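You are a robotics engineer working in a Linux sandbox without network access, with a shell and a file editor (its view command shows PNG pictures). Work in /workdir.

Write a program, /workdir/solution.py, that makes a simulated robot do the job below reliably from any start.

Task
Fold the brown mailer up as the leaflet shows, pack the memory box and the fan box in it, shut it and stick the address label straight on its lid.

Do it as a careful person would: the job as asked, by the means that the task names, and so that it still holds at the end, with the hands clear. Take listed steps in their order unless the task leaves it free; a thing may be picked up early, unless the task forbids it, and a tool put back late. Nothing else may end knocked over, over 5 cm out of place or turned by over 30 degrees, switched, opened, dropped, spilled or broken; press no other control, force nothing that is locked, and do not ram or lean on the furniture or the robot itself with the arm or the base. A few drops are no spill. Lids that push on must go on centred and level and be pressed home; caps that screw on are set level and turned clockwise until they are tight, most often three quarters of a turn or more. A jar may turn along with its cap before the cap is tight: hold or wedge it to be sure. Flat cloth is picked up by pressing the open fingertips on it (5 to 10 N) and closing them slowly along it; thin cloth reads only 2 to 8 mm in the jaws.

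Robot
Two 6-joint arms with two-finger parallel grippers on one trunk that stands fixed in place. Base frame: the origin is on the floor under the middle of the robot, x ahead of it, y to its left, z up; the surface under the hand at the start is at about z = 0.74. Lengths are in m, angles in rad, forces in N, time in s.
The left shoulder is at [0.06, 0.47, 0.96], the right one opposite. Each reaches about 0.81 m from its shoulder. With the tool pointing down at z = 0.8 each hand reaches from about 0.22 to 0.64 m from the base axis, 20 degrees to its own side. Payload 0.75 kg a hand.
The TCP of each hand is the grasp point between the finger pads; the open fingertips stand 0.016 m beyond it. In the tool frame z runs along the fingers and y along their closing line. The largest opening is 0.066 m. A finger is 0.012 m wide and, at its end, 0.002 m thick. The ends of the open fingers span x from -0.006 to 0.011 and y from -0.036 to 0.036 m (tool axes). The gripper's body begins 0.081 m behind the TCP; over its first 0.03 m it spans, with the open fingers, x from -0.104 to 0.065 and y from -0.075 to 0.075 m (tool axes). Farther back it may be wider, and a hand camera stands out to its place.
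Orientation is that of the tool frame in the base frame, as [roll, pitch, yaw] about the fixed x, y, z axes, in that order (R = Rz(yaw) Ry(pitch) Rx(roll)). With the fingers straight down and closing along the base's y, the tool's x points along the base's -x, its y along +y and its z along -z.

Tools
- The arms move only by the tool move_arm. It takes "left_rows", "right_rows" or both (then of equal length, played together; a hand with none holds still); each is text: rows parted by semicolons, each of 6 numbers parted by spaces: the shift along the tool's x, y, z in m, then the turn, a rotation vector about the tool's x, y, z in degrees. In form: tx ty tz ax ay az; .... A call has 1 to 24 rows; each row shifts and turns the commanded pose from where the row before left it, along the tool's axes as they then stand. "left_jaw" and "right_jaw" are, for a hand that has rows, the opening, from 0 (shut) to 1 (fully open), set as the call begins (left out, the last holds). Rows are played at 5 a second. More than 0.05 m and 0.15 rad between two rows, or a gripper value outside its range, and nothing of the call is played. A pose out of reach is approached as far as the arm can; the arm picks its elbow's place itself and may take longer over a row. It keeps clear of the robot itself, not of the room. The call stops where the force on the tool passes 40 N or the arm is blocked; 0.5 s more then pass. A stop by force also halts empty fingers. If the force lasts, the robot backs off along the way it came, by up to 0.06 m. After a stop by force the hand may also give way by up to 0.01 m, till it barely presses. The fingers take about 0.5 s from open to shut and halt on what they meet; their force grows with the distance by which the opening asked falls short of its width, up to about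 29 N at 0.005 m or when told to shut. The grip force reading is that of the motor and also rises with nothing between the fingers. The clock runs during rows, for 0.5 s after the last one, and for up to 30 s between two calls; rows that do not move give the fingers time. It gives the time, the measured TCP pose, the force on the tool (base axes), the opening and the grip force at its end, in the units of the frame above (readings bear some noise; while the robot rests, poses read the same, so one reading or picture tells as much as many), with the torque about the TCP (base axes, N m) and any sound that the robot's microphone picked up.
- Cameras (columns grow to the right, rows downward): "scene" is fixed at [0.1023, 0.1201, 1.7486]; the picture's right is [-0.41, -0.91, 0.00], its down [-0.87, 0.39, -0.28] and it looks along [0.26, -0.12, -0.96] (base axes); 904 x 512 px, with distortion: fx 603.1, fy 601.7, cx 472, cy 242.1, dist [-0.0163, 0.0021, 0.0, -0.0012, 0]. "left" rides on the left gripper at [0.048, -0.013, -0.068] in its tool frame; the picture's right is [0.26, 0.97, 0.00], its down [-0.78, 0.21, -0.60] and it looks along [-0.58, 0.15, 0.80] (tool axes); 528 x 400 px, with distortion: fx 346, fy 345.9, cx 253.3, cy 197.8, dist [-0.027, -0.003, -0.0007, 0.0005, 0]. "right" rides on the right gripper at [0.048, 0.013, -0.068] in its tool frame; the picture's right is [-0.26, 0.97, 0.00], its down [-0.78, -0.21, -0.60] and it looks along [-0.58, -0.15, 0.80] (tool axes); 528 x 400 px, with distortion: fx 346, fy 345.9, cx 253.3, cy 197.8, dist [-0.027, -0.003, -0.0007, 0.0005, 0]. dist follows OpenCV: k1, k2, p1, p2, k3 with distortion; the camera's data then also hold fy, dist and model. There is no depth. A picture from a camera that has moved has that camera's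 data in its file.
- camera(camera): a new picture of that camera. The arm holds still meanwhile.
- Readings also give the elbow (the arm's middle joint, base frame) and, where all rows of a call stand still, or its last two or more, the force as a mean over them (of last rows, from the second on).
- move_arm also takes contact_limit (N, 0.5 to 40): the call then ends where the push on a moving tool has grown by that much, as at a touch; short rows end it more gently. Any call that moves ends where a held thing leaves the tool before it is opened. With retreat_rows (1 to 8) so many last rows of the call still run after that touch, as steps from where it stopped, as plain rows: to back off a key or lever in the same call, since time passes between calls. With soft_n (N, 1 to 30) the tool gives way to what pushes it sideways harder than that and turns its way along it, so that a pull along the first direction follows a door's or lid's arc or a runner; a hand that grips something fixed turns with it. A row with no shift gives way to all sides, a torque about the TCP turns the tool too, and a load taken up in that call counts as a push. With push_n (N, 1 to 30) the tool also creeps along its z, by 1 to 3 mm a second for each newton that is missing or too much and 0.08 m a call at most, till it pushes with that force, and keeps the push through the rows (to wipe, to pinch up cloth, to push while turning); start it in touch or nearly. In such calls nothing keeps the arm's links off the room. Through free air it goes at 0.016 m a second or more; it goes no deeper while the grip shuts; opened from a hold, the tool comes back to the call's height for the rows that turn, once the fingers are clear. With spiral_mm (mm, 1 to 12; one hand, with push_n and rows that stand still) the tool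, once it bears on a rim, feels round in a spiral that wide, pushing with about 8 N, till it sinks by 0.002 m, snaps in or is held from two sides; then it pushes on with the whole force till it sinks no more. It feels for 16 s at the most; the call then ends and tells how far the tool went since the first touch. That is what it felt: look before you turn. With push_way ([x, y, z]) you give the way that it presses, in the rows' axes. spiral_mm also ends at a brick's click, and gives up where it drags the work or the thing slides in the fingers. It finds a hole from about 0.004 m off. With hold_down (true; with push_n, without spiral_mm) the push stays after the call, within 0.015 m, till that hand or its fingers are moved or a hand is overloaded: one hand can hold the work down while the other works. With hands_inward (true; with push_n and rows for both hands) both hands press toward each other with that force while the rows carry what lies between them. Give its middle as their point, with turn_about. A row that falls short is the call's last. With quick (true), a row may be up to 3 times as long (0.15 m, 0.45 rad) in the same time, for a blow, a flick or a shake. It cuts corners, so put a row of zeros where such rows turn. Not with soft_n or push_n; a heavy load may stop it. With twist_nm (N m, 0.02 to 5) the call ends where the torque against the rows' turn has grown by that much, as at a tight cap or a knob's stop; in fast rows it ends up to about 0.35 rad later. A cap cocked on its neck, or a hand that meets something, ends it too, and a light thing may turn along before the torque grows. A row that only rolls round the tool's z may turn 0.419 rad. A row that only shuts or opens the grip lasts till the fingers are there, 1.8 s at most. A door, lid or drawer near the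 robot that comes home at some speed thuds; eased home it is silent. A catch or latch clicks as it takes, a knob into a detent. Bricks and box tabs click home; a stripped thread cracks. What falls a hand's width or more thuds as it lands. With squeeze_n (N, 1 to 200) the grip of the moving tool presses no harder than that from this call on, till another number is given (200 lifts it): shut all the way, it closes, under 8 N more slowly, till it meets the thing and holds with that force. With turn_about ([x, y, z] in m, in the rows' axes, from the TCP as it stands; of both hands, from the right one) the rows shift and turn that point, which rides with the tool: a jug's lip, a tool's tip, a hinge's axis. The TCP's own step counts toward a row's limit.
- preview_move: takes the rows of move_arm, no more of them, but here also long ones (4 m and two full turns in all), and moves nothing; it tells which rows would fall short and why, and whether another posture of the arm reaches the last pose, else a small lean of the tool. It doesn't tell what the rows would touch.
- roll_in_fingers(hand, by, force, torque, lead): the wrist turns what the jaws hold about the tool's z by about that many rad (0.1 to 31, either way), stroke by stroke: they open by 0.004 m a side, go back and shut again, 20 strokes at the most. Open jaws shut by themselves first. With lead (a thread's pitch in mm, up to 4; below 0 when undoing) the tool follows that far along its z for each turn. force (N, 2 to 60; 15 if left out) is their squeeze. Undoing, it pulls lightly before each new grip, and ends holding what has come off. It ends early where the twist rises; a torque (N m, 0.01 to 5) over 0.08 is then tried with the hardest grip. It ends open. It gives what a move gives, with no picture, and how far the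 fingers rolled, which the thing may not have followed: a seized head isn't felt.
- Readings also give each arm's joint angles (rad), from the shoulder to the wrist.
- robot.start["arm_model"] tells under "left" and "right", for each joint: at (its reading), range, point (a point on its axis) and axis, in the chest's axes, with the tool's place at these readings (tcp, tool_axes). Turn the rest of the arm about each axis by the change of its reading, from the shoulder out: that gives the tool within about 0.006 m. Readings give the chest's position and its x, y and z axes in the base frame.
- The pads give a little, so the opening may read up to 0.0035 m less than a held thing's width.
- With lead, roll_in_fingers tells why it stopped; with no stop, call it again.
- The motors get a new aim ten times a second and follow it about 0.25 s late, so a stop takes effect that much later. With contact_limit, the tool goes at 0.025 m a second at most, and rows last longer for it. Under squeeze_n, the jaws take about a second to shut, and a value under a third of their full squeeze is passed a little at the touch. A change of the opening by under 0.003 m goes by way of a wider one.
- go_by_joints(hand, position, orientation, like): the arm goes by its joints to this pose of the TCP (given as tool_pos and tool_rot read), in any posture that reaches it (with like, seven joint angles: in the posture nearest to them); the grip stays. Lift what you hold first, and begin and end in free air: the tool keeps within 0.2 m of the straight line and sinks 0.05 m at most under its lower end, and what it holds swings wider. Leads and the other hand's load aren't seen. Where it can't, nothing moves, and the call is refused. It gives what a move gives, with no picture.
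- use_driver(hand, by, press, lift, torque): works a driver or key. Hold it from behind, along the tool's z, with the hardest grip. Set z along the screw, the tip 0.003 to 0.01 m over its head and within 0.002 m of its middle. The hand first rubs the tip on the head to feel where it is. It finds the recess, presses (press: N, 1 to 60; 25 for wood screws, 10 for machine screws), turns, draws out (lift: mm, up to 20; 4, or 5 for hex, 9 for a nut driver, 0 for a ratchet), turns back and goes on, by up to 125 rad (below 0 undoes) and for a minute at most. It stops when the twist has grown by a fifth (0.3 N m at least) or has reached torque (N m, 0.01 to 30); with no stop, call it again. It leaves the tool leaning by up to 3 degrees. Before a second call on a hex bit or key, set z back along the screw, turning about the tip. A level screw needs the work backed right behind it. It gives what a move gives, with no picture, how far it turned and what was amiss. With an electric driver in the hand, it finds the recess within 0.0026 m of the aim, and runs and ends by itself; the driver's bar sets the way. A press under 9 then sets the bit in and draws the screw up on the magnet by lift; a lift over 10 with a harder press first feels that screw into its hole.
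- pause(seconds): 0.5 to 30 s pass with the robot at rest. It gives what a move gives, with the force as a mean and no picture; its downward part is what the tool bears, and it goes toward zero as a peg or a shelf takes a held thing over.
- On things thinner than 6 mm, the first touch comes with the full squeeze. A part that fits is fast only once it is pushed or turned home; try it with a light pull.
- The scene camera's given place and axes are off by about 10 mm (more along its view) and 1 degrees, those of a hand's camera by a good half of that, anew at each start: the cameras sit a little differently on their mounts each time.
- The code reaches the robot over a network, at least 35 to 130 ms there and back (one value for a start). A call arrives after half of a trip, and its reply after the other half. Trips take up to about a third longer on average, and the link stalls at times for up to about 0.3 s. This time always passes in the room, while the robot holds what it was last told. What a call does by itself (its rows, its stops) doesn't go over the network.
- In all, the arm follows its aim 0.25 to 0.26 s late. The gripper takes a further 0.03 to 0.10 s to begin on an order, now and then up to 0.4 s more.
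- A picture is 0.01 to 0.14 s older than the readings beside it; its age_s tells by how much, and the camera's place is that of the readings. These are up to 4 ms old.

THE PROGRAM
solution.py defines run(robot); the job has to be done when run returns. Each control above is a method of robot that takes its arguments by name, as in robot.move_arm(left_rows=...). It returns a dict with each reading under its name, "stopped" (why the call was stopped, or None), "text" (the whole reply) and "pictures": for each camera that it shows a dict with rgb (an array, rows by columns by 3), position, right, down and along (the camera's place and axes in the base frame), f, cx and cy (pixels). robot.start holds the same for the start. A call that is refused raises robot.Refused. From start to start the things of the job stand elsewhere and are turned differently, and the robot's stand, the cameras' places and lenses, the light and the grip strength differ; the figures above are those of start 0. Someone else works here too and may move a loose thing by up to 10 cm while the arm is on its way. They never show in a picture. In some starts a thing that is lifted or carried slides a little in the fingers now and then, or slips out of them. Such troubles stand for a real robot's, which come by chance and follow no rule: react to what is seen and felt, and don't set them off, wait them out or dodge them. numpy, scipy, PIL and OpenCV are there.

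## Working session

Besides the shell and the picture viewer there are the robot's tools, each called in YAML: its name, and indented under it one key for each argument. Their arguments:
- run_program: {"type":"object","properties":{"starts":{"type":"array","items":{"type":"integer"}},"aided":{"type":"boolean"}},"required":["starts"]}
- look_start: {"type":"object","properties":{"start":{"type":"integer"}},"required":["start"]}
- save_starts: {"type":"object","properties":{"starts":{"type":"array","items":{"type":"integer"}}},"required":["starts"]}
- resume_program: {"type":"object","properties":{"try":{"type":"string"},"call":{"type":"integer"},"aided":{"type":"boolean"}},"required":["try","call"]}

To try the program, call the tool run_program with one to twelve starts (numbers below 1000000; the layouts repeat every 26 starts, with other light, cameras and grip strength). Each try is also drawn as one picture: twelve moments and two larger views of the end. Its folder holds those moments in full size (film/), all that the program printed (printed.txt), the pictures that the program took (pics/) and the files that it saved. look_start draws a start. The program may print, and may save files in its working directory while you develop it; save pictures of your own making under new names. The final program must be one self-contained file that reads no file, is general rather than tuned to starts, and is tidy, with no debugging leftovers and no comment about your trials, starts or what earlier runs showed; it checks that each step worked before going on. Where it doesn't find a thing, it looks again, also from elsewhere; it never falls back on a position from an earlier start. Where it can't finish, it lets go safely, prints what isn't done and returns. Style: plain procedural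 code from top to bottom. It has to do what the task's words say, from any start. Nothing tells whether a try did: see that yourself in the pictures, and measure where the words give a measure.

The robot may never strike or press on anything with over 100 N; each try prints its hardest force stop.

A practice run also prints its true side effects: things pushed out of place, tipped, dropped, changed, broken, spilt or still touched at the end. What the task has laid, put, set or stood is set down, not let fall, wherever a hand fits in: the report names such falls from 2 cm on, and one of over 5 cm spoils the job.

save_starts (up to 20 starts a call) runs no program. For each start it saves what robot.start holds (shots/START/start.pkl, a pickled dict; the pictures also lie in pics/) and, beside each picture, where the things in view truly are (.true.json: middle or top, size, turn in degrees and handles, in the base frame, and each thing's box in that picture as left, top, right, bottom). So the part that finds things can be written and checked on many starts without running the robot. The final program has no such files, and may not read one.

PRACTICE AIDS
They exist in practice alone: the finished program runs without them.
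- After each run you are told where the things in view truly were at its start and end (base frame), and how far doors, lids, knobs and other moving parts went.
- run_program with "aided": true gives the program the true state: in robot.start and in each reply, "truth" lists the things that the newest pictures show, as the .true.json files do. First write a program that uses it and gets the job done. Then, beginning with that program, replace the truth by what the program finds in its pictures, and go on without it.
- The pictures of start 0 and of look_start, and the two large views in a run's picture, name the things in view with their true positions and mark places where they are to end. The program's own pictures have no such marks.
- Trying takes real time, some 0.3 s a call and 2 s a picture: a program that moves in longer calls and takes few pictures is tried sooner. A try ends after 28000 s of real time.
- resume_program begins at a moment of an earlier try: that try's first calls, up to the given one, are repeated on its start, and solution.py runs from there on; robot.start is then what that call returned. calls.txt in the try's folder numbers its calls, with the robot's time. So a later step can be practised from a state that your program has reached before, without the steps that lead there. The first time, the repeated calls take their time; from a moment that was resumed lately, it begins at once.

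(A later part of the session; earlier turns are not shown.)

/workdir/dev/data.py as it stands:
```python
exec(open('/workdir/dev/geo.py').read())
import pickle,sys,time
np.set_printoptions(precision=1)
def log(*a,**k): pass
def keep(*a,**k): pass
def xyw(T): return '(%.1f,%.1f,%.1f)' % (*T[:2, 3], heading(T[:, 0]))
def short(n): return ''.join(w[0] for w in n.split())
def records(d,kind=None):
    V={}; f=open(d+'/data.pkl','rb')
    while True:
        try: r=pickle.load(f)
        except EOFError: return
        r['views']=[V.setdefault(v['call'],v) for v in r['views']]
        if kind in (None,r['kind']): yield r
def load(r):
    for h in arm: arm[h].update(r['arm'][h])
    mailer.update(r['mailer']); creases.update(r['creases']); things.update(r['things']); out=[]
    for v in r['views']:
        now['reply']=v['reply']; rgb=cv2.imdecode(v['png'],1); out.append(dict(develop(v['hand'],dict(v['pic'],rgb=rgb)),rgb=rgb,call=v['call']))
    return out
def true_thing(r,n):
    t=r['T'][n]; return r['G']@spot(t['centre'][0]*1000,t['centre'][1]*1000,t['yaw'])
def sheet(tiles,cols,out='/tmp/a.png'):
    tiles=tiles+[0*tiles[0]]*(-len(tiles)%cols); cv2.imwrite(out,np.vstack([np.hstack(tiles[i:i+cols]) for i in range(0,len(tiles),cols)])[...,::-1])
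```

```bash
cd /workdir; cat dev/extra.py; cat dev/part_6erect.py
```

```text
def fold_left_side():
    def against(*angles):
        tip = apply(panel(side_angles(L, *angles), 'left inner'), (-186, -33, 0))
        return mailer['pose'] @ tool(tip, 180, 73, 0) @ shift(-5.2, 0, 0)
    def t(tag): now['told'].update({'left outer': 0, 'left top': 0, 'left inner': -99}); tell(tag + ' %.1f' % np.degrees(np.arccos(-where(L)[2, 2])), [L])
    outer, top, inner = (creases['left ' + name] for name in ('outer', 'top', 'inner'))
    path = [against(angle, top, inner) for angle in np.linspace(outer - 10, 90, 10)]
    travel(L, above(path[0], 60), 0, path)
    move(L, *path, step=12)
    inward = mailer['pose'][:3, 0]
    t('upright')
    move(L, *[against(*angles) for angles in np.linspace((90, top, inner), (90, 55, 45), 8)], press=2.5 * inward)
    t('top')
    for f in (6, 12, 18, 24):
        move(L, against(90, 100, 0), aim(L) if 0 else against(90, 100, 0), step=1.5, press=3.5 * inward - f * UP)
        t('narrow %d' % f)
        wait(2)
        t('narrow')
    wait(3)
    move(L, against(90, 60, 30), step=2, press=0 * UP)
    move(L, *path[::-1], above(path[0], 40))
    t('rest')
STEPS[6] = (fold_left_side, '')


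# ---------------------------------------------------------------- holding and moving the mailer

ON_FLAP, ON_LEFT_WALL, ON_RIGHT_WALL, BY_RIGHT_WALL = (203, -5, 6), (-80, -5, 74), (81, -8, 74), (89, -10, 75)
TIPPING, PACKING = spot(400, 280, 105), spot(446, 400, -71)
SHUTTING, LABELLING = (375, 235, -97), (388, 168, -68)


def off_edge(x, y, yaw, room=62):
    """A place for the mailer, moved as far from the table's front edge as it needs to be."""
    return spot(max(x, things['table'][0, 3] - TABLE_HALF[0] + room), y, yaw)


def flat_place(x):
    """A place for the flat blank that is clear of the wall and leaves the left hand room at the table's end."""
    return spot(*np.minimum(things['table'][:2, 3] + (-44, 218), (x, 355)), -90)


def left_out():
    y = min(things['table'][1, 3] + 186, 290)
    return off_edge(412, y, heading((412, y, 0) - SHOULDER[L]) - 90, 88)


def right_out():
    return off_edge(385, 270 if things['table'][0, 3] > 470 else min(things['table'][1, 3] + 172, 270), 68)


def lies_at(place):
    return apart(mailer['pose'], place) < 18 and askew(mailer['pose'], place) < 8


def slope(name):
    return np.degrees(np.arccos(np.clip(panel(creases, name)[2, 2], -1, 1)))


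def let_up():
    if now.pop('holding', False):
        move(R, above(aim(R), 11), step=4, press=0 * UP)
        move(R, above(behind(aim(R), 30), 5))


def stand_back():
    let_up()
    park(R)


def hold_down(point):
    """The right hand presses on the flat flap or lays its fingers across a finished wall."""
    p = apply(mailer['pose'], point)
    way = heading(p - SHOULDER[R] if point == ON_FLAP else -point[0] * mailer['pose'][:, 0])
    T = max((tool(p, way + 180, tilt, way) for tilt in ((45, 35, 25) if point == ON_FLAP else (69,))),
            key=lambda T: min(slack(posture(R, T)[None]), 10))
    if now.get('holding') != point or apart(where(R), T) > (20 if point == ON_FLAP else 7):
        let_up()
        if clearances(R, [posture(R, T)])['other arm'] < 20 and width(L) > 10:
            park(L)
        travel(R, above(behind(T, 30), 14), {ON_FLAP: 66, ON_LEFT_WALL: 50}.get(point, 60))
        now['holding'] = point
        settle(R, above(T, 9), 2)
        move(R, above(aim(R), -9), step=5)
    if not arm[R]['press'].any():
        bear(R, 22 if point == ON_FLAP else 18)
        tell('held', [R])


def carry(*places):
    hold = inv(mailer['pose']) @ aim(L)
    try:
        move(L, *[T @ hold for T in through([mailer['pose'], *places], 12, 4)])
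    finally:
        mailer['pose'] = level(aim(L) @ inv(hold))


def drag(place):
    T, way = mailer['pose'] @ tool((0, 40, 3), -90), (place - mailer['pose'])[:3, 3]
    travel(L, above(T, 20), 66)
    move(L, T, step=6)
    bear(L, 14)
    move(L, T, press=7 * unit(way) - 14 * UP)
    move(L, make(way) @ T, step=8)
    bear(L, 0)
    move(L, above(aim(L), 40))
    mailer['pose'] = place


def carry_by_front(hand_up, *places):
    stand_back()
    hold = mailer['pose'] @ crease('front', 86) @ bite(-35, -95, 90, hand_up)
    travel(L, behind(hold, 55), 56)
    move(L, hold, step=15)
    grip(L, 0)
    carry(*places)
    grip(L, 20)
    move(L, behind(aim(L), 60))


def left_wall_hold(height):
    return mailer['pose'] @ tool((-90, -8, height), 90, 10, 90)


def take_left_wall(height=45):
    stand_back()
    travel(L, behind(left_wall_hold(height), 45), 30)
    move(L, left_wall_hold(height), step=12)
    if grip(L, 0) < 4:
        raise Failed('the side wall is not in the hand')


def leave_left_wall():
    grip(L, 26)
    move(L, behind(aim(L), 50))


def turn_right_side_out():
    """Half a turn takes all the range that the wrist has, so it must start from the right place."""
    while not lies_at(right_out()):
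        with attempt('floor'):
            yaw = heading(mailer['pose'][:, 0]) % 360
            if yaw > 200 and not 0 < posture(L, left_wall_hold(45))[5] < HIGH[5] - 0.03:
                carry_by_front(1, left_out() @ turn(UP, -4))
            else:
                take_left_wall()
                places = [mailer['pose'], *[spot(440, 350, via) for via in (210, 150) if via < yaw], right_out()]
                carry(*[above(T, 4) for T in places], right_out())
                leave_left_wall()


def bring_tray(place):
    while not lies_at(place):
        with attempt('floor'):
            yaw = heading(mailer['pose'][:, 0]) % 360
            if yaw < 215 or creases['left wing'] > 20:
                carry_by_front(-1, *[spot(390, 340, via) for via in (110, 215) if via > yaw], place)
            else:
                take_left_wall(52)
                carry(place)
                leave_left_wall()


# ---------------------------------------------------------------- the front and back walls

# For the flaps that are raised from flat: a point of the free edge, its distance from the crease, the hand's roll.
FLAPS = {'front': ((-35, -124.5, 0), 68, 180), 'left inner': ((-234, 0, 0), 67, -90)}


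def pinch(name, gap, tilt, angle=0):
    edge, length, roll = FLAPS[name]
    out = np.array([cos(PANELS[name][2]), sin(PANELS[name][2]), 0])
    return (make(gap * out) @ turn(np.cross(out, UP), angle, edge - length * out + 1.5 * UP)
            @ turn(np.cross(out, UP), tilt, edge) @ tool(edge - 33 * out, roll))


def tip_heights():
    return apply(where(L), [(0, -33, 0), (0, 33, 0)])[:, 2]


def slide_to_edge(name, inward):
    """Feels for the table beside a flap, then nudges its edge with a fingertip. Gives the blank's pose as felt."""
    beside, against = (mailer['pose'] @ pinch(name, gap, -6) for gap in (6, -1))
    travel(L, above(beside, 30), 66)
    settle(L, above(beside, 6), 1.5)
    move(L, above(aim(L), -8.5), step=2)
    tell('ground' + tips(L), [L])
    ground = tip_heights().min()
    for height in (1, 0.2, -0.6):
        home_in(L, above(beside, ground + height), 0.6, UP)
        move(L, against @ inv(beside) @ aim(L), step=4)
        tell('slid' + tips(L), [L])
        if tip_heights().min() < ground + 2:
            home_in(L, above(against, ground + 0.9), 0.6, UP)
            tell('lifted' + tips(L), [L])
            for _ in range(4):
                move(L, make(2 * inward) @ aim(L))
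                beyond = (where(L) - against)[:3, 3] @ inward
                if beyond > 0:
                    break
            return make(max(beyond, 0) * inward + (ground + 0.2) * UP) @ mailer['pose']
        move(L, beside @ inv(against) @ aim(L), step=4)
    raise Failed('the finger passes over the edge')


def start_flap(name):
    """Raises a flat flap: one finger bears on it by the crease while the other, off the table, clamps its free edge."""
    inward = -mailer['pose'][:3, :3] @ (cos(PANELS[name][2]), sin(PANELS[name][2]), 0)
    M, tilt = slide_to_edge(name, inward), -2.2
    tell('there' + tips(L), [L])
    move(L, M @ pinch(name, -2, tilt), angle=2, press=2 * inward - 3 * UP)
    move(L, aim(L), aim(L), press=5 * inward - 22 * UP)
    tell('pressed' + tips(L), [L])
    while np.ptp(tip_heights()) > 2.6 and tilt < 0:
        tilt += 0.6
        move(L, M @ pinch(name, -2, tilt))
    grip(L, 50, squeeze_n=9)
    tell('pinched %.1f' % tilt + tips(L), [L])
    move(L, *[M @ pinch(name, -2, tilt, a) for a in np.linspace(3, 55, 10)], press=-10 * UP)
    tell('raised', [L])
    wait(3)
    move(L, aim(L), aim(L), jaw=66, squeeze_n=200, press=0 * UP)
    move(L, behind(aim(L), 35))
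    creases[name] = 24


def catching(name, first, tilt, twist):
    """The poses and gaps with which closing jaws draw a half-raised flap up into line with the hand."""
    _, _, roll = FLAPS[name]
    edge, length = ((-35, -124.5, 0), 68) if name == 'front' else ((-234, -15, 0), 69)
    way = PANELS[name][2]
    out, depth, poses, gaps = np.array([cos(way), sin(way), 0]), 19 / cos(tilt), [], []
    for angle in np.linspace(first, 90 - tilt, 8):
        lip = apply(turn(np.cross(out, UP), angle, edge - length * out + 1.5 * UP), edge)
        gaps.append((depth * cos(tilt + angle) + 3) / sin(tilt + angle))
        poses.append(tool(lip, roll, tilt, way + 180) @ shift(0, sin(way - roll) * gaps[-1] / 2, depth)
                     @ turn((0, 1, 0), twist))
    return poses, gaps


def catch(name, tilt, twist, ahead):
    poses, gaps = catching(name, max(slope(name), 20), tilt, twist)
    poses = [mailer['pose'] @ T for T in poses]
    travel(L, above(behind(poses[0], 35), 10), gaps[0] + 18, ahead)
    move(L, behind(poses[0], 30), poses[0], step=10)
    move(L, *poses, jaw=0)
    tell('caught', [L])


LEFT_GRASP = (35, -28)
LEFT_HOLD = catching('left inner', 20, *LEFT_GRASP)[0][-1]


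def front_course(place, tilt, twist):
    """The poses of the hand that catches the front wall at a place, sets it upright and carries the blank by it."""
    first, *_, caught = catching('front', 20, tilt, twist)[0]
    upright = crease('front', tilt) @ caught
    stops = [place @ T for T in (above(behind(first, 35), 10), first, caught, upright)]
    end = flat_place(410)
    return stops[:1] + through([*stops, end @ upright], 60, 7) + [end @ crease('front', 58) @ upright]


def front_grasp(place):
    """The margin for catching the front wall, a tilt that clears the platform and a twist that spares the wrist."""
    def margin(poses):
        bent = np.degrees(np.abs(follow(L, poses, posture(L, *poses))[:, 4]).min())
        return min(ease(L, poses, 45, [*PANELS, *BOXES, 'other arm']), 2 * bent - 14, 12)

    return max((margin(front_course(place, tilt, twist)) - 0.25 * abs(twist) - (25 - tilt), tilt, twist)
               for tilt in (25, 20, 15) for twist in (0, 8, -8, 15, -15))


def starting_place():
    """Where the left hand can best get at the front flap, with the least dragging."""
    def worth(place):
        poses = [place @ pinch('front', 0, 0, angle) for angle in (0, 28, 55)]
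        leaflet, wall = (outside(apply(place, BLANK), obstacles[name]).min() for name in ('leaflet', 'wall'))
        room = leaflet if place is M else min(leaflet - 12, 4 * wall + 8)
        margin = min(ease(L, poses, 66, [*PANELS, *BOXES, 'other arm']), room)
        return min(margin, front_grasp(place)[0] if margin > 0 else -50) - 0.04 * apart(place, M) - 2 * (place is not M)

    M = mailer['pose']
    others = [spot(*flat_place(x)[:2, 3] + (0, y), heading(M[:, 0]))
              for x in (390, 410, 430, 450) for y in range(-60, 61, 30)]
    return max([M, *others], key=worth)


def blank_route(first, last):
    """Straight, shifting first or turning first, whichever keeps the blank off the leaflet."""
    def room(route):
        points = np.vstack([apply(T, BLANK) for T in through([first, *route], 20, 6)])
        return round(min(outside(points, obstacles['leaflet']).min(), 25))

    return max([last], [make(last[:3, 3], first[:3, :3]), last], [make(first[:3, 3], last[:3, :3]), last], key=room)


def make_room():
    """Lays a box aside if the blank would push it; where there is no room for it, the other box goes first."""
    first = starting_place()
    legs = [([mailer['pose'], first], {}),
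            ([first, *blank_route(first, flat_place(410)), flat_place(380)], {'front': 90}),
            ([flat_place(380), left_out()], {'front': 90, 'back': 90})]
    swept = cKDTree(np.vstack([apply(T @ panel({**FLAT, **angles}, name), RIMS[name][0][::3])
                               for stops, angles in legs for T in through(stops, 15, 4) for name in PANELS]))

    def suits(name, pose, margin):
        return swept.query(apply(pose, SHAPES[name]))[0].min() > margin

    def lay_aside(name, farthest):
        return any(shift_box(hand, name, lambda place: apart(place, MIDDLE) < farthest and suits(name, place, 22))
                   for hand in ((L, R) if things[name][1, 3] > 40 else (R, L)))

    for name, other in permutations(sorted(BOXES, key=lambda name: things[name][1, 3])):
        while not suits(name, things[name], 15):
            with attempt():
                if not lay_aside(name, np.inf) and not lay_aside(other, apart(things[other], MIDDLE) - 30):
                    break
    park(R)


def crease_front():
    def swing(first, last, count):
        move(L, *[mailer['pose'] @ crease('front', angle) @ hold for angle in np.linspace(first, last, count)])

    _, tilt, twist = front_grasp(mailer['pose'])
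    log('grasp', _, tilt, twist, xyw(mailer['pose']))
    catch('front', tilt, twist, front_course(mailer['pose'], tilt, twist))
    hold = inv(mailer['pose'] @ crease('front', 90 - tilt)) @ aim(L)
    swing(95 - tilt, 90, 5)
    carry(*blank_route(mailer['pose'], flat_place(410)))
    swing(95, 151, 12)
    tell('crease', [L])
    wait(9)
    swing(143, 87, 11)
    grip(L, 20)
    move(L, behind(aim(L), 45))
    creases.update({'front': 86, 'left front ear': -7, 'right front ear': -7})


def fold_front():
    while creases['front'] < 72:
        with attempt('front'):
            if creases['front'] > 12:
                crease_front()
            elif (place := starting_place()) is mailer['pose']:
                start_flap('front')
            else:
                drag(place)


def start_back():
    """Tips the floor up by the left flap, so that the table folds the back wall."""
    stand_back()
    place = flat_place(380)
    path = [above(place @ crease('back', -angle) @ LEFT_HOLD, 3) for angle in np.linspace(0, 76, 14)]
    catch('left inner', *LEFT_GRASP, path)
    carry(place)
    move(L, *path)
    tell('pitched', [L])
    wait(6)
    move(L, *path[::-1], place @ LEFT_HOLD)
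    creases.update({'back': 40, 'left inner': 30})
    hold_down(ON_FLAP)
    grip(L, 24)
    move(L, behind(aim(L), 50))


def crease_back():
    """The shut fingers push the lid over by its wing, then bear on the back wall itself."""
    def by_wing(angle):
        steep = max(104.5, angle)
        edge = apply(panel({**creases, 'back': angle}, 'left wing'), (-116, 216.5, 0))
        return mailer['pose'] @ tool(edge + (0, 2.3 - 20 * cos(steep), -20 * sin(steep)), 0, 18, 0)

    def on(u, v, angle):
        return mailer['pose'] @ tool(apply(crease('back', angle), (u, v, 0)) + (0, 2.3, 0), 0, 18, 0)

    hold_down(ON_FLAP)
    first = make(12 * mailer['pose'][:3, 1]) @ by_wing(creases['back'])
    travel(L, above(first, 40), 0)
    move(L, first, *[by_wing(angle) for angle in np.linspace(creases['back'], 142, 20)])
    move(L, on(-70, 175, 142), on(-50, 117, 143), step=12)
    move(L, on(-50, 117, 147), step=2, press=-3 * UP)
    inward = (mailer['pose'] @ crease('back', 147))[:3, 2]
    for _ in range(3):
        wait(3)
        tell('back %.1f' % ((aim(L) - where(L))[:3, 3] @ inward), [L])
        if (aim(L) - where(L))[:3, 3] @ inward > 4.5:
            move(L, aim(L), press=arm[L]['press'] + 2.5 * inward)
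    wait(3)
    tell('back', [L, R])
    move(L, on(-50, 117, 140), step=3, press=0 * UP)
    move(L, on(-70, 175, 140), by_wing(140), step=20)
    move(L, *[by_wing(angle) for angle in np.linspace(135, 72, 10)])
    creases.update({'back': 88, 'left back ear': -14, 'right back ear': -14})
    move(L, behind(aim(L), 50))


def fold_back():
    while creases['back'] < 72:
        with attempt('back', 'left inner'):
            if creases['back'] > 18:
                crease_back()
            elif slope('left inner') > 14:
                start_back()
            else:
                start_flap('left inner')


# ---------------------------------------------------------------- the ears and the side walls

# For each ear: the point that is pushed, and the hand's tilt, heading and roll at each of
# the SWING angles, such that only the fingertips touch the card.
SWING = (-28, 18, 62, 105, 146)
PUSHES = {
    'left front ear': ((-133, -74), (36, 39, 41, 43, 48), (72, 58, 40, 20, 0), (235, 222, 207, 192, 176)),
    'left back ear': ((-133, 74), (43, 45, 43, 42, 41), (-56, -35, -10, 8, 24), (150, 160, 172, 187, 200)),
    'right front ear': ((133, -74), (22, 36, 40, 40, 48), (125, 162, 165, 165, 178), (60, 60, 60, 60, 70)),
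    'right back ear': ((133, 74), (50, 50, 50, 48, 41), (225, 210, 180, 150, 123), (160, 138, 102, 82, 80))}


def push_round(name):
    """Pushes an ear so far past square that it springs back to square."""
    def at(angle):
        tip = apply(panel({**creases, 'front': 90, 'back': 90, name: angle}, name), (*point, -4))
        tilt, toward, roll = (np.interp(angle, SWING, values) for values in turns)
        return mailer['pose'] @ tool(tip, roll, tilt, toward)

    point, *turns = PUSHES[name]
    path = [at(angle) for angle in np.linspace(creases[name] - 14, 149, 20)]
    travel(L, behind(path[0], 60), 0, path)
    move(L, *path, step=15)
    tell(name, [L])
    wait(8)
    move(L, *[at(angle) for angle in np.linspace(149, 68, 8)])
    move(L, behind(aim(L), 70))
    creases[name] = 87


def fold_ear(name, held):
    """If the push has shifted the whole mailer, the ear is taken to be still flat."""
    before = mailer['pose']
    with attempt(name):
        hold_down(held)
        push_round(name)
    if apart(before, mailer['pose']) > 10:
        creases[name] = min(creases[name], 0)
        let_up()


def lay_out(place):
    while not lies_at(place):
        with attempt('floor'):
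            carry_by_front(1, place)


def fold_left_ears():
    for name, place in (('left back ear', flat_place(380)), ('left front ear', left_out())):
        while creases[name] < 72:
            lay_out(place)
            fold_ear(name, ON_FLAP)


def nudge_walls():
    """Sets the front and back walls upright, so that their ears lie low enough for the side to roll over them."""
    by_wing = [tool((-128, v, 138), 0, 28, 25) @ shift(0, 33, 0) for v in (108, 57)]
    by_front = [tool((-60, v, 52), 180) for v in (-98, -61)]
    for wall, gap, first, last in (('back', 66, *by_wing), ('front', 0, *by_front)):
        first, last = mailer['pose'] @ first, mailer['pose'] @ last
        travel(L, above(first, 42), gap)
        move(L, first, last, last, step=9)
        move(L, through([first, last], 14, 9)[1], above(first, 42))
        creases[wall] = 88


def side_angles(side, outer, top, inner):
    return {**creases, side + ' outer': outer, side + ' top': top, side + ' inner': inner}


def left_swing(hold, *stages):
    return [mailer['pose'] @ T for T in folding('left inner', hold, *[side_angles(L, *stage) for stage in stages])]


def raise_left_side():
    hold = inv(panel(side_angles(L, 0, 0, 55), 'left inner')) @ LEFT_HOLD
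    path = left_swing(hold, (0, 0, 55), (45, 5, 50), (93, 5, 30))
    catch('left inner', *LEFT_GRASP, path)
    move(L, *path)
    tell('swung', [L])
    wait(7)
    move(L, *left_swing(hold, (93, 5, 30), (58, 5, 33)))
    grip(L, 24)
    move(L, behind(aim(L), 40))
    tell('left', [L])
    creases.update(side_angles(L, 50, 2, 28))


def curl_left_side():
    """The pads cover the inner wall's crease, which is broken already, so that the fresh one below it has to give."""
    hold = bite(-161, -38, 0, -1) @ turn((0, 1, 0), -17)
    T = placed('left inner') @ hold
    travel(L, placed('left inner') @ shift(-92, 0, 0) @ hold, 36)
    move(L, T, step=15)
    move(L, mailer['pose'] @ panel(side_angles(L, 74, 2, 8), 'left inner') @ hold, step=6, jaw=0)
    grip(L, 0)
    tell('deep', [L])
    move(L, *left_swing(hold, (74, 10, 0), (71, 62, 0)))
    tell('curled', [L])
    wait(4)
    move(L, *left_swing(hold, (71, 62, 0), (53, 40, 0)))
    grip(L, 36)
    move(L, behind(aim(L), 85))
    tell('left', [L])
    creases.update(side_angles(L, 50, 30, 15))


def crease_left_top():
    """The fingertips push the side upright and over, until the fingers lie across its narrow top and press it down."""
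    def against(*angles):
        tip = apply(panel(side_angles(L, *angles), 'left inner'), (-190, -33, 0))
        return mailer['pose'] @ tool(tip, 180, 59, 0) @ shift(-5.2, 0, 0)

    outer, top, inner = (creases['left ' + name] for name in ('outer', 'top', 'inner'))
    path = [against(angle, top, inner) for angle in np.linspace(outer - 10, 90, 10)]
    travel(L, above(path[0], 60), 0, path)
    move(L, *path, step=12)
    inward = mailer['pose'][:3, 0]
    tell('upright', [L])
    move(L, *[against(*angles) for angles in np.linspace((90, top, inner), (90, 55, 47), 8)], press=2.5 * inward)
    tell('top', [L])
    move(L, against(90, 100, 2), step=1.5, press=4 * inward - 18 * UP)
    tell('narrow', [L])
    wait(6)
    tell('narrow', [L])
    move(L, against(90, 60, 30), step=2, press=0 * UP)
    move(L, *path[::-1], above(path[0], 40))
    creases.update(side_angles(L, 50, 55, 25))


def fork(side, u, z, outer=90, lean=0):
    """The hand astride a side wall, leaning outward with it and by so much more."""
    return (mailer['pose'] @ crease(side + ' outer', outer - 90) @ shift(SIDE[side] * u, 0, z)
            @ turn((0, SIDE[side], 0), lean) @ tool((0, 0, 0), 90, 12, 90))


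def push_over(side, curl):
    """One finger pushes the side upright, then its inner wall over and down; close to the fold unless it is fresh."""
    def against(*angles):
        steep = max(104.5, sum(angles))
        u, _, z = apply(panel(side_angles(side, *angles), side + ' inner'), (s * 234, 0, 0))
        return fork(side, s * u - depth * cos(steep) + 24.3, z - depth * sin(steep))

    s, outer, top, inner = SIDE[side], creases[side + ' outer'] - 9, 0.56 * curl, 0.44 * curl
    depth, bent = (53, 39) if curl > 25 else (36, 17)
    travel(L, behind(against(outer, top, inner), 65), 44)
    move(L, *[against(angle, top, inner) for angle in np.linspace(outer, 90, 10)], step=12)
    move(L, against(90, 18, bent - 10), step=2, press=-2.5 * s * mailer['pose'][:3, 0])
    tell('upright', [L])
    move(L, *[against(90, angle, bent) for angle in np.linspace(20, 85, 9)], press=0 * UP)
    tell('top', [L])


def press_ridge(side):
    """The ends of both fingers press the narrow top of a side square to its outer wall."""
    T = placed(side + ' outer') @ crease(side + ' outer', -90) @ tool((SIDE[side] * 88.5, -8, 71), 90 - 90 * SIDE[side])
    travel(L, behind(T, 30), 58)
    settle(L, behind(T, 11))
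    move(L, behind(aim(L), -11), step=3)
    move(L, *[aim(L)] * 3, press=22 * T[:3, 2])
    tell('ridge', [L])
    wait(5)
    move(L, behind(T, 30), step=8, press=0 * UP)


def push_upright(side):
    """For a side that has sprung open: one finger pushes its outer wall while the other stays over the curled one."""
    outer = creases[side + ' outer']
    path = [fork(side, 72, 66, outer, 18), *[fork(side, 65, 68, angle, 18) for angle in np.linspace(outer, 90, 9)]]
    travel(L, behind(path[0], 45), 66, path)
    move(L, *path, fork(side, 76, 64, 90, 18), step=7)
    tell('again', [L])
    grip(L, 44)


def roll_side(side):
    """Straddles the side wall's fold, creases it between the fingers, pinches the wall shut and draws the tabs down."""
    curl = creases[side + ' top'] + creases[side + ' inner']
    if curl > 97:
        press_ridge(side)
        look(side + ' outer', side + ' inner')
    if curl > 65:
        push_upright(side)
    else:
        push_over(side, curl)
    move(L, fork(side, 82, 55), step=4)
    move(L, fork(side, 77, 48), fork(side, 77, 21), step=4, jaw=38)
    tell('forked', [L])
    now['clicks'] = 0
    creases.update(side_angles(side, 50, 55, 65))
    move(L, fork(side, 90, 23), step=3, jaw=0)
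    for u, squeeze in ((91, 15), (92, 20), (92, 27)):
        grip(L, 0, squeeze_n=200)
        tell('pinched', [L])
        grip(L, 0, squeeze_n=squeeze)
        move(L, fork(side, u, 13), step=2, press=-14 * UP)
        tell('drawn', [L])
        if now['clicks'] >= 2:
            break
        if squeeze < 27:
            move(L, aim(L), fork(side, 90, 24), step=4, jaw=15, press=0 * UP)
    move(L, aim(L), aim(L), jaw=45, squeeze_n=200, press=0 * UP)
    move(L, behind(aim(L), 85))
    if now['clicks']:
        creases.update(side_angles(side, 90, 90, 90))


def stands(side):
    """A side wall whose tabs have not caught springs open again."""
    return creases[side + ' outer'] > 80 and creases[side + ' top'] > 45


def press_home(side):
    """Bears on the side wall above its two tabs, unless both have been heard to click."""
    creases.update({**side_angles(side, 90, 93, 87), side + ' front ear': 90, side + ' back ear': 90, 'front': 86})
    if now['clicks'] < 2:
        with attempt():
            press_ridge(side)


def fold_left_side():
    while not stands(L):
        lay_out(left_out())
        with attempt('left outer', 'left inner'):
            hold_down(ON_FLAP)
            if creases['left top'] > 45:
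                roll_side(L)
            elif creases['left top'] > 20:
                crease_left_top()
            elif creases['left outer'] > 30:
                curl_left_side()
            elif slope('left inner') > 14:
                nudge_walls()
                raise_left_side()
            else:
                start_flap('left inner')
    press_home(L)


def fold_right_ears():
    for name in ('right back ear', 'right front ear'):
        while creases[name] < 72:
            turn_right_side_out()
            fold_ear(name, ON_LEFT_WALL)


def tip_over():
    """Stands the tray on its open side, so that the table folds that side's outer wall."""
    take_left_wall()
    carry(TIPPING)
    hold = inv(TIPPING) @ aim(L)
    path = [above(TIPPING @ crease('right outer', -angle) @ hold, 2 + angle / 8) for angle in np.linspace(0, 93, 17)]
    move(L, *path)
    tell('tipped', [L])
    wait(7)
    move(L, *path[::-1], TIPPING @ hold)
    carry(right_out())
    leave_left_wall()
    creases['right outer'] = 42


def fold_right_side():
    while not stands(R):
        turn_right_side_out()
        with attempt('right outer', 'right inner', 'right wing'):
            if creases['right outer'] > 26:
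                hold_down(ON_LEFT_WALL)
                roll_side(R)
            else:
                tip_over()
    press_home(R)
```

```bash
cd /workdir; cat /tmp/h.py
```

```text
import sys,glob; sys.path.insert(0,'/workdir/dev')
from data import *
hold = bite(-161, -38, 0, -1) @ turn((0, 1, 0), -17)
for d in sorted(glob.glob('/workdir/runs/07[68]_*/state_fold_left_ears.pkl'))[::6]:
    a,n,*rest=pickle.load(open(d,'rb'))
    for h in arm: arm[h].update(a[h])
    for x,e in zip((mailer,creases,things,obstacles),rest): x.clear(); x.update(e)
    for st in ((71,62,0),(45,88,0),(45,100,0),(50,105,0)):
        creases.update(side_angles(L,*st),back=90)
        P=left_swing(hold,(74,10,0),st)
        q=follow(L,P,posture(L,*P))
        print(d[23:26],st,'%.0f'%slack(q),np.degrees(q[0,2:]).round(),np.degrees(q[-1,2:]).round(),{short(k):round(v) for k,v in clearances(L,q[-1:],3).items() if v<25 and k[5:] not in ('top','inner','outer')})
```

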